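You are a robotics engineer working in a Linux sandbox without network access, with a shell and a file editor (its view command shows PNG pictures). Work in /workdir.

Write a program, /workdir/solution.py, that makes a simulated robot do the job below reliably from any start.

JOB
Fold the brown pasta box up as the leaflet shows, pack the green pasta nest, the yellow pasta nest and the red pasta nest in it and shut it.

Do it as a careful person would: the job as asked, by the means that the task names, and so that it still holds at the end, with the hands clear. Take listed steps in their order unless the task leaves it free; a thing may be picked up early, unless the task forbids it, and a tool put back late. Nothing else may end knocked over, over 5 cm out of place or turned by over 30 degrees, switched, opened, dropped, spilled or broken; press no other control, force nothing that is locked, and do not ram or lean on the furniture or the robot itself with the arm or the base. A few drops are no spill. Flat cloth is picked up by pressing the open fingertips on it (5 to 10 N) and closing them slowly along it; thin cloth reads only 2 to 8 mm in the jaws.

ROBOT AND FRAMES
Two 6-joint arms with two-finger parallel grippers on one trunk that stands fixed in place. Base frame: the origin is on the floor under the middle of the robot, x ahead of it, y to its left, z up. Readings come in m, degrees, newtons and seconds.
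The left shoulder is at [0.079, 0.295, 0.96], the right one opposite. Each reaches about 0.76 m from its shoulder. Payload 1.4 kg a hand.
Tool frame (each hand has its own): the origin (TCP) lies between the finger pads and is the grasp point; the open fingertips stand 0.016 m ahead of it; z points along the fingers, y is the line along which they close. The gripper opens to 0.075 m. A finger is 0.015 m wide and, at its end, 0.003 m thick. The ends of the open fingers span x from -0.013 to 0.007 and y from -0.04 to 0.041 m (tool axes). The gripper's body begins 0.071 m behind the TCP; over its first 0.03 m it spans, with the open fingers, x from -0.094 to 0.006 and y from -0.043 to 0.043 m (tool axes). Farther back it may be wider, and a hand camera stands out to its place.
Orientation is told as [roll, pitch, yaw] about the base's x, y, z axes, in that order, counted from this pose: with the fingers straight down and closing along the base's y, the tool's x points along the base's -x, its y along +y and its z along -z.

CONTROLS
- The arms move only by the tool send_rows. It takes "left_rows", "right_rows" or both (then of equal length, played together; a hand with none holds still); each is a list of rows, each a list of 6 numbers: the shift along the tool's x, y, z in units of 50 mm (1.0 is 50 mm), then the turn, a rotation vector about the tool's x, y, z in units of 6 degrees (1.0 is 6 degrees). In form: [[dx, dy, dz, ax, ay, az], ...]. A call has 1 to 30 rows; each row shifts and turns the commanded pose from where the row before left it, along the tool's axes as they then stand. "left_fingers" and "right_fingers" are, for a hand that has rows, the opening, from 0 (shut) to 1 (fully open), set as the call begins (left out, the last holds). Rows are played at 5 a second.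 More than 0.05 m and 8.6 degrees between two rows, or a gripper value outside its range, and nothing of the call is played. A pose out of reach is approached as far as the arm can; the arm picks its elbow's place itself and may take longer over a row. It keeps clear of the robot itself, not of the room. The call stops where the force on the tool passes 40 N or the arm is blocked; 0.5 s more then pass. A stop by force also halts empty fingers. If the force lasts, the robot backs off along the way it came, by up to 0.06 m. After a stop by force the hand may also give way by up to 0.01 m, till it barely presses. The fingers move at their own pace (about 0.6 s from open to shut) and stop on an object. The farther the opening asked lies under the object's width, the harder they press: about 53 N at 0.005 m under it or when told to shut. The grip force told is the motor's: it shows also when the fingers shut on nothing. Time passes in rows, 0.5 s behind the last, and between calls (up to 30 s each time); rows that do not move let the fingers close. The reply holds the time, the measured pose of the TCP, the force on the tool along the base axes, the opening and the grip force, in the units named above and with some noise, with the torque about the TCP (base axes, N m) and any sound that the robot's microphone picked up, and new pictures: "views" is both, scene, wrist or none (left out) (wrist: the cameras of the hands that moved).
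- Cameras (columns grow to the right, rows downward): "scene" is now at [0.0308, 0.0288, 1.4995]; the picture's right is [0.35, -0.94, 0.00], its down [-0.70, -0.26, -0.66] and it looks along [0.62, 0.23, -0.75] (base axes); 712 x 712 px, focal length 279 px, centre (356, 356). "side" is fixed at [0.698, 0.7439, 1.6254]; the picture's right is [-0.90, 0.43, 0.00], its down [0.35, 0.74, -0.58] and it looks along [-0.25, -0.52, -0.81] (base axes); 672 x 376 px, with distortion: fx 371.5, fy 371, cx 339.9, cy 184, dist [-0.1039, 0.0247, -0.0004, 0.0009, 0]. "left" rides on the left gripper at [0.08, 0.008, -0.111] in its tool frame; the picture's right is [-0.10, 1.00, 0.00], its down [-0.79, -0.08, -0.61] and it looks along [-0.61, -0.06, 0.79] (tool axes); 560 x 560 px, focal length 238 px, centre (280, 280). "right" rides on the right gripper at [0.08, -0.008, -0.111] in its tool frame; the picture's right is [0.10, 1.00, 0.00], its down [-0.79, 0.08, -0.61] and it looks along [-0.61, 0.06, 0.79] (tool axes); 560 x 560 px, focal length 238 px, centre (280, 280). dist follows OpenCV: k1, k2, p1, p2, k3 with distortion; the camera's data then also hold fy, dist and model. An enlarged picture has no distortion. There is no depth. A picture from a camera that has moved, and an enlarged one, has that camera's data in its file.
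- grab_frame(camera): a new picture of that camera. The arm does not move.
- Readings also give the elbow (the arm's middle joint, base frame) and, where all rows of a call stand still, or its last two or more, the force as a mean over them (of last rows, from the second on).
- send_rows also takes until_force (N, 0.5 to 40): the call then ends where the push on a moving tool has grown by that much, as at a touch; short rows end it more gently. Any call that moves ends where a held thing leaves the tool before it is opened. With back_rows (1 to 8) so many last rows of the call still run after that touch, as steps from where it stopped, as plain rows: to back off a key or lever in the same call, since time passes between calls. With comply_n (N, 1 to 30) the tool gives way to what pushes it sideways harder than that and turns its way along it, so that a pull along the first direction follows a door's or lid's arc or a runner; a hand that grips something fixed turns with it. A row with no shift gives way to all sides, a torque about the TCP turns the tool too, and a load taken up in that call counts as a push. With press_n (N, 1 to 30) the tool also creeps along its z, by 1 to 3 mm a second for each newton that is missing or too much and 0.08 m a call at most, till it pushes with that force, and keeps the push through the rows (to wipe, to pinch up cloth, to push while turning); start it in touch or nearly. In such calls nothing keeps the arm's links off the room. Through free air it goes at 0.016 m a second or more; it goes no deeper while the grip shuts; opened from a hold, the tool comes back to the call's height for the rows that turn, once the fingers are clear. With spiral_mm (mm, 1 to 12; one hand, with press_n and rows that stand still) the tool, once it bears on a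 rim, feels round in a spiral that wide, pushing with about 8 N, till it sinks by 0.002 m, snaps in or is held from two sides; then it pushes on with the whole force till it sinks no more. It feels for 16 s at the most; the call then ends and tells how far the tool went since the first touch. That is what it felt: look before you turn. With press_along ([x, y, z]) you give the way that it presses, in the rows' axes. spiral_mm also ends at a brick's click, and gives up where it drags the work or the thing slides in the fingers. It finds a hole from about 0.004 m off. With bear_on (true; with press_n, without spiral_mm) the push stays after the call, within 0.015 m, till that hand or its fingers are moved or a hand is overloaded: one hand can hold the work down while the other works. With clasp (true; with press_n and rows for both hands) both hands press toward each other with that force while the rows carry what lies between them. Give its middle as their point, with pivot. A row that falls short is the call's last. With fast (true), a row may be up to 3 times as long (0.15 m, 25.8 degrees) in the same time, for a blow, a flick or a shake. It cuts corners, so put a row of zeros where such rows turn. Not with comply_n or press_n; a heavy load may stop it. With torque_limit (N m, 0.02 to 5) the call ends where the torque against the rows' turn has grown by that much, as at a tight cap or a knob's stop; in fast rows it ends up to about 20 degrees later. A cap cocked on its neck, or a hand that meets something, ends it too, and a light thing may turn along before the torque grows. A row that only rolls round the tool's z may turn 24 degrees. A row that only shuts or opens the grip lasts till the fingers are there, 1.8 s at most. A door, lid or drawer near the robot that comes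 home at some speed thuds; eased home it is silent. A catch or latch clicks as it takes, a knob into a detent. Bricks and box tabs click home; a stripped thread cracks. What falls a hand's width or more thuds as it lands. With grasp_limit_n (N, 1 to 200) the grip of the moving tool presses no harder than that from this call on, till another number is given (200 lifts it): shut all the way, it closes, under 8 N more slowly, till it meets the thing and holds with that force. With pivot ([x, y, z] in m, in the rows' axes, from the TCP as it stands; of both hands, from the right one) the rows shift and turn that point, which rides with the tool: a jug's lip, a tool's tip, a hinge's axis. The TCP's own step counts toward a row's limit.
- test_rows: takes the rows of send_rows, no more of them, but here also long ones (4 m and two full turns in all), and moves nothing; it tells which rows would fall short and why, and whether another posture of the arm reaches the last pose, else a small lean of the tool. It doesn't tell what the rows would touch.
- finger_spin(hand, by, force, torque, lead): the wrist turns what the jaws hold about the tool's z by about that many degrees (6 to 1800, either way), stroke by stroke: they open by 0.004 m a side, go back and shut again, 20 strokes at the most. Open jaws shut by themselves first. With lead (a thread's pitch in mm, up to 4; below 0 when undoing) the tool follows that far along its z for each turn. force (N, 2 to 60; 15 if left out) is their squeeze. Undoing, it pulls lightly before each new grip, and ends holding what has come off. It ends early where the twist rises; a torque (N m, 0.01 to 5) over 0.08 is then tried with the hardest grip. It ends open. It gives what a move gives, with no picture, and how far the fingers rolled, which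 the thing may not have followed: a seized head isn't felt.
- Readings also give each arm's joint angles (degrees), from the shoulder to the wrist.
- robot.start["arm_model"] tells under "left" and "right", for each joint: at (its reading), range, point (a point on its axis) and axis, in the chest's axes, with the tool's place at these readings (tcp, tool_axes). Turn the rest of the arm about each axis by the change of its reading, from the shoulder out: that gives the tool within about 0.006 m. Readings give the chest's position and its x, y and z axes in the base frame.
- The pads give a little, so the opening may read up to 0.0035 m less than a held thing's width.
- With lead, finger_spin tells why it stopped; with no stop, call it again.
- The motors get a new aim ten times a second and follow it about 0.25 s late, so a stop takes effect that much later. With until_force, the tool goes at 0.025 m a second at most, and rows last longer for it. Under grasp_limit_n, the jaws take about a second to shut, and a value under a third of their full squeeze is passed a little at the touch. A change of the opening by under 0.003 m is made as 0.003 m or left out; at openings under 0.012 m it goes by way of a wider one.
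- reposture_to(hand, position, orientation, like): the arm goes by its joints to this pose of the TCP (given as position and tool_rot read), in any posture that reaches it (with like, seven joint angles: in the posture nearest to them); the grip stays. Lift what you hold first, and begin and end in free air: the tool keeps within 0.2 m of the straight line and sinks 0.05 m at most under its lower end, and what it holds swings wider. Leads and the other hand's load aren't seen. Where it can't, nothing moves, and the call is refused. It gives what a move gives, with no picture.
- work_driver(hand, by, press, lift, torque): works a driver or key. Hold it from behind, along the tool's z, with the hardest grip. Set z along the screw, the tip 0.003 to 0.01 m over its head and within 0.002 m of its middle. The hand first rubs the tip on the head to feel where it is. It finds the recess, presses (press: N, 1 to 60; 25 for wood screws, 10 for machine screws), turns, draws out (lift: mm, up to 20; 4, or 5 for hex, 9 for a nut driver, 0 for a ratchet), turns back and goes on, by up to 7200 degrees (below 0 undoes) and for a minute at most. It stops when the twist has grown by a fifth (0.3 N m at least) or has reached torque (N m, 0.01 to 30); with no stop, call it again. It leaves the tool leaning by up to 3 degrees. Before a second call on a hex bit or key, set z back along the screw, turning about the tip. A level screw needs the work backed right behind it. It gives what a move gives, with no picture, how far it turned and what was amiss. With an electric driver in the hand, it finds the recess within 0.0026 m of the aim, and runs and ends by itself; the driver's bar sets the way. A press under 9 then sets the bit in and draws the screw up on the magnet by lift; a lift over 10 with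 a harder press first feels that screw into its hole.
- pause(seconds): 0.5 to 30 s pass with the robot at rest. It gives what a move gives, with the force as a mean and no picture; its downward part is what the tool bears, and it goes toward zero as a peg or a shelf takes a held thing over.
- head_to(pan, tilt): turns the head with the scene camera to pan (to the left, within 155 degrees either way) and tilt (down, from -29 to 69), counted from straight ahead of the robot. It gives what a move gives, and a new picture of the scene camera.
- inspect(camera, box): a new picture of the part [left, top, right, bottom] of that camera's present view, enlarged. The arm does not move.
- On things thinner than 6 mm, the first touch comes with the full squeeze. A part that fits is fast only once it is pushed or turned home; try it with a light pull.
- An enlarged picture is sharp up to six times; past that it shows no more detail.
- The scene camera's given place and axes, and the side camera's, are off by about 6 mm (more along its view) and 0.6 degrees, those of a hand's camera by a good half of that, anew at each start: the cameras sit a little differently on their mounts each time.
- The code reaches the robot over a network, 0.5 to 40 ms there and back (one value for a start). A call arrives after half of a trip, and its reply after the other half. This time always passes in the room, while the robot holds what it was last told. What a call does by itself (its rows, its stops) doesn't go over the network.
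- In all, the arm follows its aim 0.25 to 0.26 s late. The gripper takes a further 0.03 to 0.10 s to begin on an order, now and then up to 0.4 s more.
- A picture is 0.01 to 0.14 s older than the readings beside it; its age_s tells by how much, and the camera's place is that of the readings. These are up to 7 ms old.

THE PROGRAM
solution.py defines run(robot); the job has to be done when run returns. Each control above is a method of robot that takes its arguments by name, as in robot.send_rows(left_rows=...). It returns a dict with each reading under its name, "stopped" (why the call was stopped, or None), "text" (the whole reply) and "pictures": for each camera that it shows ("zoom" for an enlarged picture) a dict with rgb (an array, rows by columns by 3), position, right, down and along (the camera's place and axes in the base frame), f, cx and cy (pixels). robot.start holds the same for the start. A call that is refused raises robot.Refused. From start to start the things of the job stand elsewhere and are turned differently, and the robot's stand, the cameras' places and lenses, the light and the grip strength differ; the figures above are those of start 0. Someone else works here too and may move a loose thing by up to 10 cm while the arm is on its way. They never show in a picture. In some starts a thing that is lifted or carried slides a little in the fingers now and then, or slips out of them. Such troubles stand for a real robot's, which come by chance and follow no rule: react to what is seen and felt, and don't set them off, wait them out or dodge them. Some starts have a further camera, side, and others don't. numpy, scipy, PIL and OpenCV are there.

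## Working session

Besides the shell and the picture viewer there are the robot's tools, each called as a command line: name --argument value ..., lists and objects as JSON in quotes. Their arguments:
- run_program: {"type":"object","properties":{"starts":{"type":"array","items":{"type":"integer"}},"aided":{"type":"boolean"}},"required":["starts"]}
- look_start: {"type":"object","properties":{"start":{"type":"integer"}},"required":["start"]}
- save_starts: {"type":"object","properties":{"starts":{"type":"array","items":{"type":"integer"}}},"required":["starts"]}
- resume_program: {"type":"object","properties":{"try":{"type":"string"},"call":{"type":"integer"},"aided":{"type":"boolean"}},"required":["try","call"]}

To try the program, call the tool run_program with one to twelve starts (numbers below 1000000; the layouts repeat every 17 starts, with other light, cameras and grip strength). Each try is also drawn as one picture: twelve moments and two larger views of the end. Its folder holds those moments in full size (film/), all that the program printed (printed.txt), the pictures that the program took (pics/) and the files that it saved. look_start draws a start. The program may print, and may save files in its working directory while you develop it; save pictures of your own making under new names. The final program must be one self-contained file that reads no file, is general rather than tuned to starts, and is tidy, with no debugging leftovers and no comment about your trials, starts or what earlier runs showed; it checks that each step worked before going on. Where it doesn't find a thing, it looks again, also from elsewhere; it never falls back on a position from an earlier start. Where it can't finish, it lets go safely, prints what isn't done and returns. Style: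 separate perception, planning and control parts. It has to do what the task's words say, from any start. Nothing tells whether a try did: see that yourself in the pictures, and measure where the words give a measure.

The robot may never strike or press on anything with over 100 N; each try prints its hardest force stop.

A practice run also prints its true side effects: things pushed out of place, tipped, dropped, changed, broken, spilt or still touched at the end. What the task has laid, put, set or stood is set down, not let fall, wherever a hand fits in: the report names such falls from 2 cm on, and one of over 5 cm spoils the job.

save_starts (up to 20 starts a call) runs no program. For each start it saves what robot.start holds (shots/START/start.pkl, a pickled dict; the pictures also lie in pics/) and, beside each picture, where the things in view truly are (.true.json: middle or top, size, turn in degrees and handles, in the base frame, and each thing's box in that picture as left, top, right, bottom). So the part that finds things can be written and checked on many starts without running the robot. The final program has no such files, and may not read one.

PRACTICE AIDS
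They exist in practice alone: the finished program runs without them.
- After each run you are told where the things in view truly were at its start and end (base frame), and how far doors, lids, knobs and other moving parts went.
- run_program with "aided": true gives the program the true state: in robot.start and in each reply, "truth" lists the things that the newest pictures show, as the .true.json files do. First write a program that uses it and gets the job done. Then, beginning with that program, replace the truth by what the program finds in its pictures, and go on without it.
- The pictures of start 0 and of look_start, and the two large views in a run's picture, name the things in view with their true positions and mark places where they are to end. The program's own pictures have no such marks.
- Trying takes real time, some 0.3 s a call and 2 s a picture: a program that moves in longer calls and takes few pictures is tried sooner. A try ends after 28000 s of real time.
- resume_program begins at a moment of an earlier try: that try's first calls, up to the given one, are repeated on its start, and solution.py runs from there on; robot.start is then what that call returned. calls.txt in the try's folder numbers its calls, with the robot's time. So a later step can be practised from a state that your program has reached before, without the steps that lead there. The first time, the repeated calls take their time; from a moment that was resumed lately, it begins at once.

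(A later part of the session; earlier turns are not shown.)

```bash
cd /workdir; cat src/f_steps.py src/i_job.py
```

```text
# ======================================================================================
# Planning: the steps of the leaflet
# ======================================================================================
# Each function gives the ways to hold the box, then the ways to make each stroke that is still needed.
# A flat panel is first nudged up by friction on its edge. Then its crease is broken, and at last set by folding it
# far past its place, for it keeps only a little over half of its fold.

SIDES = ['left side', 'right side']
FRONT = ['front wall', 'wall top', 'inner wall']
LID = ['back wall', 'lid', 'flap']
LOCKED = dict.fromkeys(SIDES + ['left front ear', 'right front ear'], 89) | dict(zip(FRONT, (90, 81, 98)))
KEPT = 0.58
NUDGE_LEANS = {-14: 0, -10: 0.3, -5: 2.5}
BREAK_LEANS = {0: 0.4, 8: 0.1, 16: 0}
SET_LEANS = {0: 0.1, 8: 0, 16: 0}
NEST_PLACES = [(-46, -18), (46, -18), (0, 37)]


def bent(box, names, rows):
    return [box.folded(dict(zip(names, row))) for row in np.reshape(rows, (len(rows), -1))]


def edge_points(name, spread):
    panel = PANELS[name]
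    edge = panel.crease + panel.outward * panel.length
    return [(*(edge + panel.axis * along)[:2], abs(along) / 120) for along in (-spread, 0, spread)]


def stiff_crease_strokes(box, name, top, depth):
    """The strokes that fold a side or a wing to top."""
    now, lever, points, touched = box.angles[name], PANELS[name].length - 1, edge_points(name, 22), family(name)
    strokes = []
    if now < 6:
        angles = np.array([0, 0, 4, 8, 13, 18, 24, 30])
        lifts = np.r_[-6, (40 + 9 * angles[1:]) / lever]
        strokes.append(pushing(bent(box, [name], angles), name, points, 0, lifts, 17, NUDGE_LEANS, touched).meant('nudge', {name: 11}))
    if now < 33:
        angles = np.r_[max(now, 9), np.linspace(max(now, 9), 76, 7)]
        lifts = np.interp(angles - angles[0], [0, 19, 53, 67], [0, 390, 390, 280]) / lever
        inward = np.r_[0, np.interp(angles[1:], [10, 50, 76], [9.5, 6.5, 4])]
        strokes.append(pushing(bent(box, [name], angles), name, points, 5.5, lifts, inward, BREAK_LEANS, touched).meant('push', {name: 42}))
    angles = np.linspace(max(now, 42) - 7, top, 8)
    lifts = np.interp(angles - angles[0], [15, 55, 105], [0, 130, 200]) / (lever - depth)
    last = pushing(bent(box, [name], angles), name, points, depth, lifts, 0, SET_LEANS, touched)
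    return strokes + [last.meant('set', {name: max(now, KEPT * top - 2)})]


def weak_crease_strokes(box, name, points, top):
    """A nudge for the wall top or the flap, and a push that folds it to top, by the far edge of what hangs on it."""
    touched, now = family(name), max(box.angles[name], 11)
    nudge = pushing(bent(box, [name], [0, 0, 4, 9, 17, 27, 38, 49]), touched[-1], points, 0, [-6, 1, 1.2, 1.6, 2.5, 3.6, 4.5, 4.8],
                    [14, 14, 14, 14, 14, 13, 11, 9], NUDGE_LEANS, touched)
    push = pushing(bent(box, [name], np.r_[now, np.linspace(now, top, 7)]), touched[-1], points, 7, [0, 0, 2, 4, 4.5, 4, 3, 2.5],
                   [0, 4, 4, 3, 2, 0, 0, 0], BREAK_LEANS, touched)
    return nudge.meant('nudge', {name: 18}), push.meant('push', {name: 52})


def laying_hold(box, chain, name, top, spots, force):
    """Ways to lay a chain of panels flat, and hold it there while the named crease is folded to top."""
    boxes = bent(box, chain, np.outer([1, 0.5, 0], [box.angles[each] for each in chain]))
    return pressing(boxes + [boxes[-1].folded({name: top})], chain[-1], spots, -force * Z)


def side_ways(box, name, top):
    way = PANELS[name].outward[0]
    spots = [(-way * x, y, abs(x - 10) / 150) for x in (-10, 20, 50) for y in (-45, 0, 45)]
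    return pressing(bent(box, [name], [0, top]), 'base', spots, -20 * Z), *stiff_crease_strokes(box, name, top, 15)


def ear_ways(box, name, top):
    now, panel = box.angles[name], PANELS[name]
    way, end = np.sign(panel.crease[:2])
    upright, point = box.folded({panel.parent: 88}), (way * 100, end * 115)
    spots = [(x, y, 0) for x in (-45, 0, 45) for y in (-40, 0, 40)] + [(x, -end * y, 0.1) for x in (-45, 0, 45) for y in (110, 160)]
    strokes = []
    if now < 33:
        angles = np.linspace(0, 80, 7)
        forces = np.interp(angles, [0, 25, 60, 80], [0, 3, 3, 1])
        strokes.append(sweeping(bent(upright, [name], angles), name, point, 16, forces, 4).meant('push', {name: 40}))
    angles = np.linspace(max(now, 45) - 5, top, 9)
    forces = np.interp(angles - angles[0], [0, 35, 115], [0, 1, 2.5])
    strokes.append(sweeping(bent(upright, [name], angles), name, point, 19, forces, 10).meant('set', {name: KEPT * top}))
    return pressing(bent(box, [name], [0, top]), 'base', spots, -12 * Z), *strokes


def top_ways(box):
    """The crease under the wall top is broken while the front wall is held flat, for the ears would give way to its stiffness."""
    flat = box.folded({'front wall': 0, 'wall top': box.angles['wall top'] + box.angles['inner wall'], 'inner wall': 0})
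    nudge, push = weak_crease_strokes(flat, 'wall top', [(x, -181, 0.1) for x in (-48, 48)] + edge_points('inner wall', 18), 110)
    spots = [(x, y, (y + 96) / 60) for x in (-70, -14, 0, 14, 70) for y in (-87, -96)]
    return laying_hold(box, FRONT[:1], 'wall top', 110, spots, 19), *([nudge] if flat.angles['wall top'] < 4 else []), push


def front_ways(box):
    """The front wall is raised by the inner wall, which is held by its faces."""
    wall, top, inner = (box.angles[name] for name in FRONT)
    walls, slopes = np.linspace(wall, 88, 8), np.linspace(np.clip(wall + top + inner, 68, 100), 124, 8)
    boxes = bent(box, FRONT[:2], np.c_[walls, slopes - walls - inner])
    forces = np.array([shape.panel('front wall')[:3, 2] for shape in boxes]) * np.c_[[0, 3, 4.5, 4.5, 4.5, 4, 3, 2]]
    spots = [(x, y, abs(x) / 150 + max(y - 50, 0) / 150) for x in (-60, -30, 0, 30, 60) for y in (30, 50, 68)]
    hoist = pinching(boxes, 'inner wall', CARD, forces).meant('hoist', {'front wall': 46})
    return pressing(bent(box, FRONT[:1], [0, 90]), 'base', spots, -16 * Z), hoist


def prop_ways(box, name):
    """A side that has sagged as its ears were folded is stood upright again."""
    return None, lugging([box], name, CARD)


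def roll_ways(box):
    """The inner wall is rolled over the ears, unless it hangs down inside already, and is squeezed home."""
    now, over = np.array([box.angles[name] for name in FRONT]), (87, 82 - box.angles['inner wall'], box.angles['inner wall'])
    shapes = np.vstack([np.linspace(now, over, 4), [(88, 80, inner) for inner in (14, 24, 34, 45, 56)]])
    forces = np.r_[[4 * (now.sum() > 130)] * 4, 3, 5, 6, 6, 5]
    manner, first = ('squeeze', -1) if now.sum() > 235 else ('roll', 0)
    roll = rolling(bent(box, FRONT, shapes[first:]), 'inner wall', -167, -np.outer(forces[first:], Z), 62)
    spots = [(x, y, abs(x) / 150) for x in (-30, 0, 30) for y in (50, 100, 140)]
    return pressing(bent(box, FRONT, [(50, 0, 0), (90, 90, 0)]), 'base', spots, -14 * Z), roll.meant(manner, LOCKED)


def wing_ways(box, name, top):
    way = PANELS[name].outward[0]
    spots = [(-way * x, y, abs(x - 10) / 150) for x in (-10, 20, 50) for y in (160, 195, 230)]
    return laying_hold(box, LID[:2], name, top, spots, 20), *stiff_crease_strokes(box.folded({'back wall': 0, 'lid': 0}), name, top, 10)


def flap_ways(box, top):
    """The flap is nudged if it is flat, and else folded to top."""
    nudge, push = weak_crease_strokes(box.folded({'back wall': 0, 'lid': 0}), 'flap', edge_points('flap', 35), top)
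    spots = [(x, y, abs(x) / 150 + (205 - y) / 200) for x in (-35, 0, 35) for y in (160, 180, 205)]
    return laying_hold(box, LID[:2], 'flap', 100, spots, 18), nudge if box.angles['flap'] < 11 else push


def base_hold(box):
    spots = [(x, y, abs(x) / 150) for x in (-60, -30, 0, 30, 60) for y in (-40, -25)]
    return pressing([box, box.folded({'back wall': 88, 'lid': 27})], 'base', spots, -16 * Z)


def back_ways(box, manner):
    """The back wall is raised, with the lid, by a finger under the flap's edge."""
    wall, lid, flap = (box.angles[name] for name in LID)
    # back wall, lid, how much more the flap bends, and the fingers' lean
    if flap < 35:
        rows = [(5, 3, 2, 33), (11, 8, 4, 37), (19, 15, 6, 40), (28, 24, 8, 41), (38, 32, 8, 41), (50, 32, 8, 40), (62, 30, 8, 38),
                (75, 28, 8, 35), (88, 26, 8, 32)]
    else:
        rows = [(12, 4, 5, 36), (24, 6, 5, 41), (36, 8, 5, 41), (48, 10, 5, 41), (59, 12, 5, 40), (70, 14, 5, 38), (80, 17, 5, 35),
                (90, 22, 5, 32)]
    rows = np.array([(wall, lid, 0, 30)] + [row for row in rows if row[0] + row[1] > wall + lid + 5]) + [0, 0, flap, 0]
    boxes, path, forces = bent(box, LID, rows[:, :3]), [], []
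    for shape, lean in zip(boxes, rows[:, 3]):
        frame, fingers = inverse(box.frame) @ shape.panel('flap'), np.array([0, -sind(lean), -cosd(lean)])
        path.append((place(frame, (0, 308.5, 0)) + 9 * (fingers if fingers @ frame[:3, 2] < 0 else -frame[:3, 1]))[1:])
        forces.append(0.6 * unit([-path[-1][1], path[-1][0] - 76.5]))
    lift = tracing(boxes, path, rows[:, 3], forces, -1, family('back wall'), (-30, 0, 30))
    return base_hold(box), lift.meant(manner, zip(LID, (40, 6)))


def lay_ways(box):
    spots = [(x, y, abs(x) / 100 + (y - 170) / 200) for x in (-30, 0, 30) for y in (170, 190, 220)]
    shapes = np.outer(np.linspace(1, 0, 5), [box.angles[name] for name in LID[:2]])
    return base_hold(box), pressing(bent(box, LID[:2], shapes), 'lid', spots, -4 * Z).meant('lay', zip(LID, (3, 3)))


def packing_ways(box, foot):
    """The free place that is farthest from the robot is filled first, so that the hand need not reach over a nest."""
    free = [place(box.frame, (*spot, CARD)) for spot in NEST_PLACES
            if all(np.linalg.norm(np.subtract(spot, taken)) > 2 * NEST_RADIUS + 3 for taken in box.nests.values())]
    if not free:
        raise Trouble('no place is left in the box')
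    ends = [(*end, 1.2 * rank) for rank, end in enumerate(sorted(free, key=lambda end: -np.hypot(*end[:2])))]
    return None, carrying(box, foot, ends, box.frame[2, 3] + WALL + 16, (0, 12, 20, 27, 34, 40, 46)).meant('carry')


def fetching_ways(box, foot, ends, short):
    return None, carrying(box, foot, ends, foot[2] + 14, (27, 34, 40, 46, 50, 53, 56, 58), short).meant('carry')


def shutting_ways(box):
    """One open hand lays the lid over. The other backs the front wall, and then tucks the flap in behind it."""
    wall, lid, flap = (box.angles[name] for name in LID)
    # back wall, lid, how far up the lid the leading fingertip lies, its force and the fingers' lean
    rows = np.array([(wall - 4, lid - 3, 100, 0, 50), (56, 8, 90, 1, 46), (70, 10, 80, 1.5, 42), (82, 13, 72, 2, 40), (90, 20, 68, 3, 38),
                     (90, 34, 66, 4, 37), (90, 48, 65, 5, 36), (90, 64, 63, 4.5, 35), (90, 69, 62, 6, 35), (90, 74, 61, 11, 35),
                     (90, 80, 60, 16, 34), (90, 86, 60, 16, 31), (90, 90, 60, 12, 28)])
    rows[1:, :2] = np.maximum(rows[1:, :2], rows[0, :2])
    boxes = [shape.folded({'flap': max(flap, 100 * (shape.angles['lid'] > 65))}) for shape in bent(box, LID[:2], rows[:, :2])]
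    frames = inverse(box.frame) @ np.array([shape.panel('lid') for shape in boxes])
    path = place(frames, PANELS['lid'].crease * Y) + frames[:, :3, 1] * rows[:, 2:3]
    push = tracing(boxes, path[:, 1:], rows[:, 4], frames[:, 1:3, 2] * rows[:, 3:4], -1, family('back wall'), spins=(-90, 90))
    leading = np.sign(push.tools[:, 0, :3, 1] @ -box.frame[:3, 1])[:, None] * FULL_GAP / 2 * Y
    push.tools, push.spots, push.gap = push.tools @ pose(-leading)[:, None], push.spots + leading, FULL_GAP
    back = tracing(bent(box, LID[:2], [(90, 30), (90, 50), (90, 64)]), [(-79, 35)] * 3, [0] * 3, [(1.5, 0)] * 3, 1, FRONT,
                   extras={8: 0.2, 16: 0.1, 24: 0, 32: 0, 40: 0.1}, spins=range(-135, 136, 45))
    rows = np.array([(62, flap - 2, 0), (62, max(flap, 66), 1), (62, max(flap, 80), 2), (62, 95, 3.5), (63, 108, 4.5), (67, 108, 4.5),
                     (69, 107, 4.5), (69, 107, 4.5)])
    boxes = bent(box.folded({'back wall': 90}), LID[1:], rows[:, :2])
    path = [place(inverse(box.frame) @ shape.panel('flap'), (0, 308.5, 0))[1:] - [0, 7] for shape in boxes]
    tuck = tracing(boxes, path, [0] * 8, rows[:, 2:] * [1, 0], 1, FRONT + LID, extras={0: 0, 5: 0.05, 10: 0.4},
                   spins=(-100, -90, -80, 80, 90, 100))
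    return push.meant('shut', zip(LID, (90, 90, 90))), back, tuck


def handles(box):
    """The standing walls by which the box can be held, and how thick they are."""
    return {name: CARD for name in SIDES if box.angles[name] > 60} | ({'front wall': 9.2} if box.angles['inner wall'] > 75 else {})


def moving_ways(boxes):
    """Ways to bring the box along a path: by a standing wall, or else with a finger on the blank."""
    spots = [(x, y, np.hypot(x, y - 50) / 100) for x in (-30, 0, 30) for y in (20, 50, 80)]
    force = -6 * Z + 3.5 * unit(boxes[-1].frame[:3, 3] - boxes[0].frame[:3, 3])
    return [lugging(boxes, *wall) for wall in handles(boxes[0]).items()] or [pressing(boxes, 'base', spots, force).meant('slide')]


# ======================================================================================
# The job
# ======================================================================================

EARS = {'left front ear': (136, 68), 'right front ear': (136, 68), 'left back ear': (160, 88), 'right back ear': (160, 88)}
WINGS = ['left wing', 'right wing']


class Job:
    """Goes through the leaflet, and looks at the result of each step before the next."""

    def __init__(self, robot):
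        self.hands = Hands(robot)
        self.eyes = Eyes(self.hands)
        self.table, self.quality, self.loose = None, 0.0, {}

    @property
    def box(self):
        return self.hands.box

    @property
    def locked(self):
        return self.hands.clicks >= 2

    def angle(self, name):
        return self.box.angles[name]

    def steps(self):
        step = functools.partial
        return [('finding the blank', self.prepare),
                *((f'the {name}', step(self.fold, name, side_ways, 140, 72, 140)) for name in SIDES),
                *((f'the {name}', step(self.fold, name, ear_ways, *EARS[name], 172)) for name in EARS),
                ('the front wall', self.front_wall),
                ('the back wall', self.crease_back_wall),
                *((f'the {name}', step(self.fold, name, wing_ways, 157, 87, 170)) for name in WINGS),
                ('the flap', self.flap),
                ('raising the lid', self.raise_lid),
                *((f'packing the {colour} nest', step(self.pack, colour)) for colour in NEST_HUES),
                ('shutting the lid', self.shut)]

    # Looking

    def prepare(self):
        """Finds the blank, the table and the nests, and how far the arms truly stand from their readings."""
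        hands, eyes = self.hands, self.eyes
        hands.go({hand: Arm.REST for hand in HANDS}, FAST)
        for _ in range(3):
            head, hands.box = eyes.find_blank()
            self.chart_table()
            sightings = []
            for hand in HANDS:
                for q in hands.planner.lookouts(hand, self.box, 8, hands.outline(other(hand))):
                    hands.travel(hand, q, FULL_GAP)
                    sightings.append(Sighting(eyes.from_hand(hand), hands.arms[hand], hands.read(hand), hands.aims[hand]))
                hands.park(Arm.REST)
            if agreement(eyes.zoom(self.box.rim(), 45), Box(head.view.frame @ head.relative))[0] > 0.6 * head.quality:
                hands.box, eyes.error = survey(hands.arms, head, sightings, self.box)
                self.quality = head.quality
                self.chart_table()
                self.look_for_nests()
                return
        raise Trouble('the blank does not lie still')

    def chart_table(self):
        self.table = Table(self.eyes.whole(), self.box)
        self.hands.planner = Planner(self.hands.arms, self.table)

    def look(self, worked=()):
        self.hands.park()
        known = LOCKED if self.locked else {}
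        worked = [names for names in worked if names[0] not in known]
        found, self.quality = self.eyes.find_box(self.box.folded(known), worked, self.quality)
        self.hands.box = found.folded(known)

    def look_for_nests(self):
        hints = [(place(block.frame, (*block.outline.mean(0), 0)), np.ptp(block.outline, axis=0).max() / 2 + 50) for block in self.table.low[:1]]
        hints += [(self.box.frame[:3, 3], 130)] * (self.angle('inner wall') > 45)
        found = self.eyes.find_nests(self.table, self.box, hints)
        packed = {colour: place(inverse(self.box.frame), foot)[:2] for colour, foot in found.items() if in_box(self.box, foot)}
        self.hands.box = self.box.holding(packed)
        self.loose = {colour: foot for colour, foot in found.items() if colour not in packed}
        self.mind_nests()

    def mind_nests(self, but=None):
        self.hands.planner.nests = [nest_block(foot) for colour, foot in self.loose.items() if colour != but]

    def check_box(self):
        if agreement(self.eyes.zoom(self.box.rim(), 24), self.box)[0] < 0.5 * self.quality:
            raise Mishap('the box is not where it was')

    def check_nest(self, colour, hand):
        """How far the nest stands from where it was seen before. From aside, its rings show below its top."""
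        rings = self.loose[colour] + 0.7 * NEST_HEIGHT * Z
        seen = find_nests(self.eyes.from_hand(hand), rings, 70).get(colour)
        if seen is None or np.linalg.norm(seen - rings) > 15 + 5 * self.hands.planner.failures:
            raise Mishap(f'the {colour} nest is not where it was')
        return seen - rings

    # Working

    def attempt(self, plan, worked=(), check=None):
        """Makes the strokes of a plan as far as they go, and looks at what has come of them."""
        hands, before = self.hands, self.box
        try:
            hands.perform(plan, check or self.check_box)
            hands.park()
            went_well = True
        except Mishap:
            hands.withdraw()
            went_well = False
        self.look(worked)
        changed = np.abs(self.box.rim() - before.rim()).max() > 8 or went_well and not worked
        hands.planner.failures = 0 if changed else hands.planner.failures + 1

    def arrange(self, ways):
        """A plan for the ways, after the box has been moved to where the arms can carry one out."""
        good = 1.6
        for _ in range(9):
            plan, move = self.hands.planner.placing(self.box, ways, good)
            if plan is None:
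                break
            if move is None:
                return plan
            self.attempt([move])
            good = max(good, cost_of(plan))
        raise Trouble('the arms cannot get at it')

    def work(self, ways, worked, **values):
        self.attempt(self.arrange(functools.partial(ways, **values)), worked)

    def until(self, done, ways, worked, **values):
        for _ in range(6):
            if not done():
                self.work(ways, worked, **values)
        if not done():
            raise Trouble('it does not stay folded')

    def fold(self, name, ways, top, least, limit):
        """Folds a panel to top, and farther up to the limit, till it keeps the least angle."""
        parent = PANELS[name].parent
        worked = [(parent, name)] if parent in SIDES else [tuple(LID[:2]), (name,)] if parent == 'lid' else [(name,)]
        for _ in range(5):
            if self.angle(name) >= least:
                return
            self.work(ways, worked, name=name, top=top)
            if self.angle(name) > 60:
                top = min(top + max(least + 3 - self.angle(name), 0) / KEPT, limit)
        if self.angle(name) < least - 4:
            raise Trouble('it does not stay folded')

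    def front_wall(self):
        """Folds the front wall up, its top over and the inner wall down, till both of its tabs have clicked into their slots."""
        worked = [tuple(FRONT)] + [(name,) for name in SIDES]
        self.until(lambda: self.angle('wall top') + self.angle('inner wall') > 38, top_ways, [tuple(FRONT[:2])])
        for _ in range(5):
            self.until(lambda: self.angle('front wall') > 30, front_ways, [tuple(FRONT[:2])])
            for name in SIDES:
                if self.angle(name) < 76:
                    self.work(prop_ways, [], name=name)
            self.work(roll_ways, worked)
            if self.locked:
                return
        raise Trouble('the tabs do not click home')

    def crease_back_wall(self):
        """Folds the back wall up and lays it back, so that the wings and the flap can be folded against the table."""
        worked = [tuple(LID[:2]), ('flap',)]
        self.until(lambda: self.angle('flap') > 12, flap_ways, [('flap',)], top=112)
        self.until(lambda: self.angle('back wall') > 25, back_ways, worked, manner='push')
        self.until(lambda: self.angle('back wall') < 15, lay_ways, worked)

    def flap(self):
        self.until(lambda: self.angle('flap') > 44, flap_ways, [tuple(LID[:2]), ('flap',)], top=112)

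    def raise_lid(self):
        self.until(lambda: self.angle('back wall') > 34, back_ways, [tuple(LID[:2])], manner='set')

    def pack(self, colour):
        for _ in range(7):
            if colour in self.box.nests:
                return
            if colour in self.loose:
                self.attempt(self.plan_carry(colour), check=functools.partial(self.check_nest, colour))
            self.look_for_nests()
        raise Trouble('the nest is not in the box')

    def plan_carry(self, colour):
        """A plan that packs the nest, or first brings it nearer."""
        self.mind_nests(but=colour)
        planner, foot = self.hands.planner, self.loose[colour]
        packing = functools.partial(packing_ways, foot=foot)
        plan = planner.plan(self.box, packing)
        if planner.remoteness(foot) < 600 or plan and plan[0].cost < 2.5:
            return self.arrange(packing)
        ends = planner.depots(foot, self.box)
        for short in (0, 5, 9):
            if plan := ends and planner.plan(self.box, functools.partial(fetching_ways, foot=foot, ends=ends, short=short)):
                return plan
        raise Trouble('the nest is out of reach')

    def shut(self):
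        self.until(lambda: self.angle('back wall') + self.angle('lid') > 172, shutting_ways, [tuple(LID[:2]), ('flap',)])

    def let_go(self):
        if self.table is not None:
            self.hands.withdraw()
            with contextlib.suppress(Mishap):
                self.hands.park()


def run(robot):
    job = Job(robot)
    steps = job.steps()
    for done, (_, step) in enumerate(steps):
        try:
            step()
        except (Trouble, Mishap, robot.Refused) as trouble:
            job.let_go()
            print(f'Stopped, as {trouble}. Not done:', ', '.join(name for name, _ in steps[done:]))
            return
    print('The nests are packed and the box is shut.')
```

```bash
cd /workdir; cat src/g_rig.py src/h_hands.py
```

```text
# ======================================================================================
# Control: the motors
# ======================================================================================

FAST, STEADY, SLOW = 35.0, 12.0, 4.0


class Rig:
    """Moves the arms along paths of motor angles and keeps track of what they were told."""

    def __init__(self, robot):
        self.robot, self.reply = robot, robot.start
        self.arms = {hand: Arm(robot.start, hand) for hand in HANDS}
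        self.clicks = 0
        self.aims = {hand: self.read(hand) for hand in HANDS}

    def read(self, hand):
        return self.arms[hand].read_joints(self.reply)

    def joints(self, hand):
        return self.arms[hand].true_joints(self.read(hand), self.aims[hand])

    def tool(self, hand):
        return self.arms[hand].tool(self.joints(hand))

    def gap(self, hand):
        return self.reply[hand + '_finger_gap'] * 1000

    def outline(self, hand):
        arm, gap = self.arms[hand], self.gap(hand)
        return np.vstack([arm.outline(self.joints(hand), gap), arm.told_outline(self.aims[hand], gap)])

    def hear(self, reply):
        self.reply = reply
        self.clicks += reply['text'].count('click')

    def wait(self, seconds):
        self.hear(self.robot.pause(seconds=seconds))

    def push(self, hand, spot):
        return self.arms[hand].push(self.read(hand), self.aims[hand], spot)

    def _rows(self, paths, pace):
        """The hands' aims, in step with each other and about pace mm apart."""
        count = max(len(aims) for aims in paths.values())
        share = np.linspace(0, 1, 4 * count + 21)
        fine, cost = {}, 1e-9
        for hand, aims in paths.items():
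            aims = np.vstack([self.aims[hand], aims])
            fine[hand] = resample(share, np.linspace(0, 1, len(aims)), aims)
            tools = self.arms[hand].chain.forward(fine[hand])
            steps = untwist(inverse(tools[:-1]) @ tools[1:])
            cost = np.maximum(cost, np.linalg.norm(steps[:, :3], axis=1) / pace)
            cost = np.maximum(cost, np.degrees(np.linalg.norm(steps[:, 3:], axis=1)) / min(7.5, 0.5 * pace))
        cost = np.r_[0, np.cumsum(cost)]
        marks = np.linspace(0, cost[-1], int(np.ceil(cost[-1])) + 1)[1:]
        return {hand: resample(marks, cost, aims) for hand, aims in fine.items()}

    def play(self, paths, pace=STEADY, gaps=None, rest=0, **options):
        """Sends each hand in paths along its aims. Tells whether they ran to the end."""
        paths = self._rows({hand: np.atleast_2d(aims) for hand, aims in paths.items()}, pace)
        count = max(len(aims) for aims in paths.values()) + rest
        paths = {hand: aims[np.minimum(np.arange(count), len(aims) - 1)] for hand, aims in paths.items()}
        for first in range(0, count, 30):
            call = dict(options)
            for hand, aims in paths.items():
                tools = self.arms[hand].chain.forward(np.vstack([self.aims[hand], aims[first:first + 30]]))
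                steps = untwist(inverse(tools[:-1]) @ tools[1:])
                call[hand + '_rows'] = (steps / np.r_[[50] * 3, [np.radians(6)] * 3]).tolist()
                if gaps and hand in gaps:
                    call[hand + '_fingers'] = float(np.clip(gaps[hand] / FULL_GAP, 0, 1))
            self.hear(self.robot.send_rows(**call))
            if self.reply['stopped'] or 'out of reach' in self.reply['text']:
                for hand in (HANDS if self.reply['stopped'] else paths):
                    self.aims[hand] = self.read(hand)
                return False
            for hand, aims in paths.items():
                self.aims[hand] = aims[first:first + 30][-1]
        return True


# ======================================================================================
# Control: the strokes
# ======================================================================================

class Hands(Rig):
    """Makes the planned strokes, and the free moves between them, round the box as it is thought to be."""

    def __init__(self, robot):
        super().__init__(robot)
        self.planner = self.box = None
        self.sink = -1.0

    # Free moves

    def go(self, paths, pace=STEADY, gaps=None, **options):
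        if not self.play(paths, pace, gaps, **options):
            raise Mishap(self.reply['stopped'] or 'a pose is out of reach')

    def jaws(self, hand, gap, force=200, rest=2):
        self.play({hand: self.aims[hand]}, gaps={hand: gap}, rest=rest, grasp_limit_n=force)

    def shift(self, hand, by, pace=STEADY):
        """Takes the load off the hand and moves it straight on."""
        arm, q = self.arms[hand], self.joints(hand)
        self.go({hand: arm.aim(np.array([q, arm.solve(pose(by) @ arm.tool(q))]))}, pace)

    def way(self, hand, goal, gap, beside):
        way = self.planner.route(hand, self.joints(hand), goal, max(gap, self.gap(hand)), self.box, beside)
        if way is None:
            raise Mishap(f'the {hand} hand finds no way')
        return way

    def travel(self, hand, goal, gap):
        way = self.way(hand, goal, gap, self.outline(other(hand)))
        self.go({hand: self.arms[hand].aim(way[1:])}, FAST, {hand: gap}, grasp_limit_n=200)

    def approach(self, stroke, by, gap=None):
        self.travel(stroke.hand, stroke.arm.solve(pose(by) @ stroke.tools[0]), gap or stroke.gap)

    def park(self, posture=Arm.WATCH):
        """Takes both arms out of the head's view, at the same time if they keep well apart."""
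        away = [hand for hand in HANDS if np.abs(self.joints(hand) - posture).max() > 0.05]
        away.sort(key=lambda hand: -self.tool(hand)[2, 3])
        ways, shares = {}, np.linspace(0, 1, 25)
        for hand in away:
            beside = self.arms[other(hand)].outline(posture, FULL_GAP) if ways else self.outline(other(hand))
            ways[hand] = self.way(hand, posture, 0, beside)
        swept = [self.arms[hand].outline(resample(shares, np.linspace(0, 1, len(way)), way), FULL_GAP) for hand, way in ways.items()]
        together = len(swept) == 2 and min(map(apart, *swept)) > 15
        for hands in [away] if together else [[hand] for hand in away]:
            self.go({hand: self.arms[hand].aim(ways[hand][1:]) for hand in hands}, FAST)

    def withdraw(self):
        """Lets go of the card and lifts both hands off it, whatever they were at."""
        for hand in HANDS:
            arm, tool = self.arms[hand], self.tool(hand)
            if place(tool, TIP * Z)[2] < self.planner.table.height + 150:
                if 1.5 < self.gap(hand) < 60:
                    self.jaws(hand, self.gap(hand) + 12)
                self.play({hand: arm.aim(np.array([arm.solve(pose(by) @ tool) for by in (4 * Z, 25 * Z - 30 * tool[:3, 2])]))})

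    # Strokes of one hand while the other holds the box

    def perform(self, plan, check):
        """Makes the strokes of a plan. The check is called just before the first touch."""
        first, *works = plan
        getattr(self, '_' + first.manner)(first, *works, check=check)

    def _hold(self, hold, *works, check):
        box, self.sink = self.box, -1.0
        self.approach(hold, 10 * Z)
        check()
        self.go({hold.hand: np.vstack([hold.aims(0), hold.aims()[-1]])}, 6)
        for work in works:
            self.box = work.boxes[0]
            getattr(self, '_' + work.manner)(work, hold)
            self.box, box = self.box.folded(work.after), box.folded(work.after)
        self.go({hold.hand: np.vstack([hold.aims(0)[-1], hold.aims(0, 12 * Z)[::-1]])})
        self.box = box

    def along(self, work, hold, steps, pace, load=1.0, shift=(0, 0, 0)):
        """Plays steps of a stroke, while the holding hand leans against its push."""
        steps = list(steps)
        against = 0.7 * load * work.forces[steps] * [1, 1, 0]
        self.go({work.hand: work.aims(load, shift + self.sink * Z)[steps],
                 hold.hand: hold.arm.aim(hold.joints[[-1] * len(steps)], hold.forces[-1] - against, hold.spot)}, pace)

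    def _lift(self, work, hold):
        """Sets the fingertips on the table, against the panel's edge, and lifts that by friction. Tells how far they slid."""
        hand, arm, out, last = work.hand, work.arm, work.entry, len(work.tools) - 1
        lowest = foremost(work.tools[:1, :3, :3], -Z)[0]
        self.approach(work, 12 * out + 12 * Z)
        self.go({hand: arm.aim(arm.solve(pose(11 * out) @ work.tools[0]), -9 * Z, work.spot)}, SLOW)
        self.sink = np.clip(place(self.tool(hand), lowest)[2] - self.box.frame[2, 3], -7, 5)
        self.go({hand: arm.aim(arm.solve(pose(self.sink * Z) @ work.tools[0]), -4 * Z - 8 * out, work.spot)}, SLOW)
        self.along(work, hold, [0], 8)
        start = place(self.tool(hand), work.spot)
        self.along(work, hold, range(1, last + 1), 6)
        slip = (work.points[-1] - work.points[0] - place(self.tool(hand), work.spot) + start) @ out
        self.along(work, hold, [last], STEADY, 0, 12 * out)
        return slip

    def _nudge(self, work, hold):
        """Each lift that slips off leaves the edge a little higher, and the next one has a better hold."""
        if not any(self._lift(work, hold) < 15 for _ in range(4)):
            raise Mishap('the fingers slip off the edge')

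    def _push(self, work, hold, dwell=0):
        count = len(work.tools)
        self.approach(work, 12 * work.entry + (self.sink + 3) * Z)
        self.along(work, hold, [0], 6, 0, 6 * work.entry)
        self.along(work, hold, range(count), 9 if dwell else 7)
        if dwell:
            self.wait(dwell)
        steps = np.arange(count - 2, count // 3 - 1, -1)
        self.along(work, hold, steps, 14, 0, np.linspace(12, 0, count)[:, None] * work.entry)

    def _set(self, work, hold):
        self._push(work, hold, 4)

    def _hoist(self, work, hold):
        hand, count = work.hand, len(work.tools)
        self.approach(work, -32 * work.tools[0, :3, 2])
        self.along(work, hold, [0], STEADY)
        self.jaws(hand, 0, 20, 5)
        self.along(work, hold, range(1, count), 7)
        self.wait(3)
        self.along(work, hold, range(count - 2, count // 2 - 1, -1), 9, 0)
        self.jaws(hand, work.gap)
        self.shift(hand, -35 * work.tools[count // 2, :3, 2])

    def _lay(self, work, hold):
        self.approach(work, 12 * Z)
        self.go({work.hand: work.aims()})
        self.wait(4)
        self.go({work.hand: work.aims(0, 8 * Z)[:1:-1]})

    def _roll(self, work, hold):
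        """Rolls the inner wall over the ears, easing off where it sticks so that they slip back."""
        def gives(step):
            self.along(work, hold, [step], 6)
            return self.push(work.hand, work.spot)[2] > -13

        self.approach(work, 10 * work.entry + 5 * Z)
        self.along(work, hold, range(4), 6)
        for _ in range(10):
            if all(map(gives, range(4, len(work.tools)))):
                return self.clamp(work, hold)
            self.along(work, hold, [3], 6, 0)
        self.along(work, hold, [2, 1, 0], STEADY, 0, 5 * Z)
        raise Mishap('the inner wall sticks')

    def _squeeze(self, work, hold):
        self.approach(work, 45 * Z)
        self.along(work, hold, [0], 8, 0)
        self.clamp(work, hold)

    def clamp(self, work, hold):
        """Squeezes the inner wall against the front wall, and wipes it down so that its tabs enter their slots.

        The tabs drag on the base, and go on a little with each new squeeze.
        """
        def aim(point, push=0):
            return arm.aim(arm.solve(held_at(point, work.tools[-1, :3, :3], lowest)), -push * Z, lowest)

        def grip(aims, gap, force):
            for _ in range(4):
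                if self.play({hand: aims, hold.hand: hold.aims()[-1]}, SLOW, {hand: gap}, rest=3, grasp_limit_n=force):
                    return self.gap(hand)
                if 'left the tool' not in self.reply['text']:
                    break
            raise Mishap('the fingers are blocked')

        hand, arm, frame, lowest = work.hand, work.arm, self.box.frame, work.spot * [1, 0, 1]
        foot = place(frame, (place(inverse(frame), work.points[-1])[0], -66, CARD))
        grip(self.aims[hand], 28, 200)
        grip(aim(foot, 5), 28, 200)
        foot = np.r_[(foot - 5 * frame[:3, 1])[:2], place(self.tool(hand), lowest)[2]]
        for _ in range(8):
            thickness = grip(aim(foot + 7 * Z), 0, 200)
            grip(aim(foot + 7 * Z), 0, 9)
            if thickness < 10.5:
                foot[:2] = place(self.tool(hand), lowest)[:2]
                grip(aim(foot, 18), 0, 9)
                grip(aim(foot + Z), 0, 3)
                break
        self.jaws(hand, 44)
        self.go({hand: aim(foot + (WALL + 14) * Z)})
        if thickness < 10.5:
            self.jaws(hand, 0)
            for push in (7, 18, 27):
                if self.clicks >= 2 or not self.play({hand: aim(foot + (WALL + 1) * Z, push)}, SLOW, rest=2):
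                    break
        self.shift(hand, 30 * Z)

    # Strokes of one hand alone

    def _slide(self, stroke, check):
        self.approach(stroke, 10 * Z)
        check()
        self.go({stroke.hand: np.vstack([stroke.aims(0)[0], stroke.aims()])}, 8)
        self.shift(stroke.hand, 14 * Z)
        self.box = stroke.boxes[-1]

    def _lug(self, stroke, check):
        hand = stroke.hand
        self.approach(stroke, -35 * stroke.tools[0, :3, 2])
        check()
        self.go({hand: stroke.aims()[0]})
        self.jaws(hand, 0, 12, 5)
        self.go({hand: stroke.aims()})
        self.box = stroke.boxes[-1].folded(stroke.after)
        self.jaws(hand, stroke.gap)
        self.shift(hand, -40 * stroke.tools[-1, :3, 2])

    def _carry(self, stroke, check):
        """The check tells by how much the nest stands off its place, as the hand's own camera sees it."""
        hand = stroke.hand
        self.approach(stroke, 40 * Z, FULL_GAP)
        shifts = np.outer(np.arange(len(stroke.tools)) < 2, check(hand))
        aims = stroke.aims(1, shifts)
        self.go({hand: aims[[1, 0]]}, 8)
        self.jaws(hand, 0, 6, 8)
        if not self.holds_nest(hand):
            self.jaws(hand, FULL_GAP)
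            raise Mishap('the fingers have missed the nest')
        if self.play({hand: aims[1:-1]}, 16):
            self.set_down(stroke, stroke.tools[-1])
        elif self.holds_nest(hand):
            self.go({hand: aims[1]})
            self.set_down(stroke, pose(shifts[0]) @ stroke.tools[0])

    def holds_nest(self, hand):
        return abs(self.gap(hand) - 2 * NEST_RADIUS) < 12

    def set_down(self, stroke, tool):
        hand, arm = stroke.hand, stroke.arm
        above, low, down = arm.solve(pose(np.outer((45, 8, 0), Z)) @ tool)
        self.play({hand: np.array([arm.aim(low), arm.aim(down, -1.5 * Z, stroke.spot)])}, 6)
        self.jaws(hand, stroke.gap, rest=3)
        self.go({hand: arm.aim(np.array([low, above]))})

    # A stroke of both hands

    def _shut(self, push, back, tuck, check):
        """One hand lays the lid over and holds it just ajar, while the other tucks the flap in. Then it presses the lid home."""
        self.approach(back, 12 * back.entry)
        check()
        self.go({back.hand: back.aims(0)[0]}, SLOW)
        self.approach(push, 10 * push.entry - 5 * Z)
        self.go({push.hand: push.aims()[:8], back.hand: back.aims()[[0] * 8]}, 10)
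        self.box = tuck.boxes[0]
        self.approach(tuck, 12 * tuck.entry)
        for step, pushed in enumerate((7, 7, 7, 7, 7, 8, 9, 10)):
            self.go({tuck.hand: tuck.aims()[step], push.hand: push.aims()[pushed]}, 6)
        self.go({push.hand: push.aims()[11]}, SLOW)
        self.shift(tuck.hand, 30 * tuck.entry + 5 * Z)
        self.go({push.hand: push.aims()[12]}, SLOW)
        self.go({push.hand: push.arm.aim(push.joints[-1], -18 * Z, push.spot)}, SLOW, rest=15)
        self.shift(push.hand, 60 * Z + 30 * push.entry)
        self.box = self.box.folded(push.after)
```

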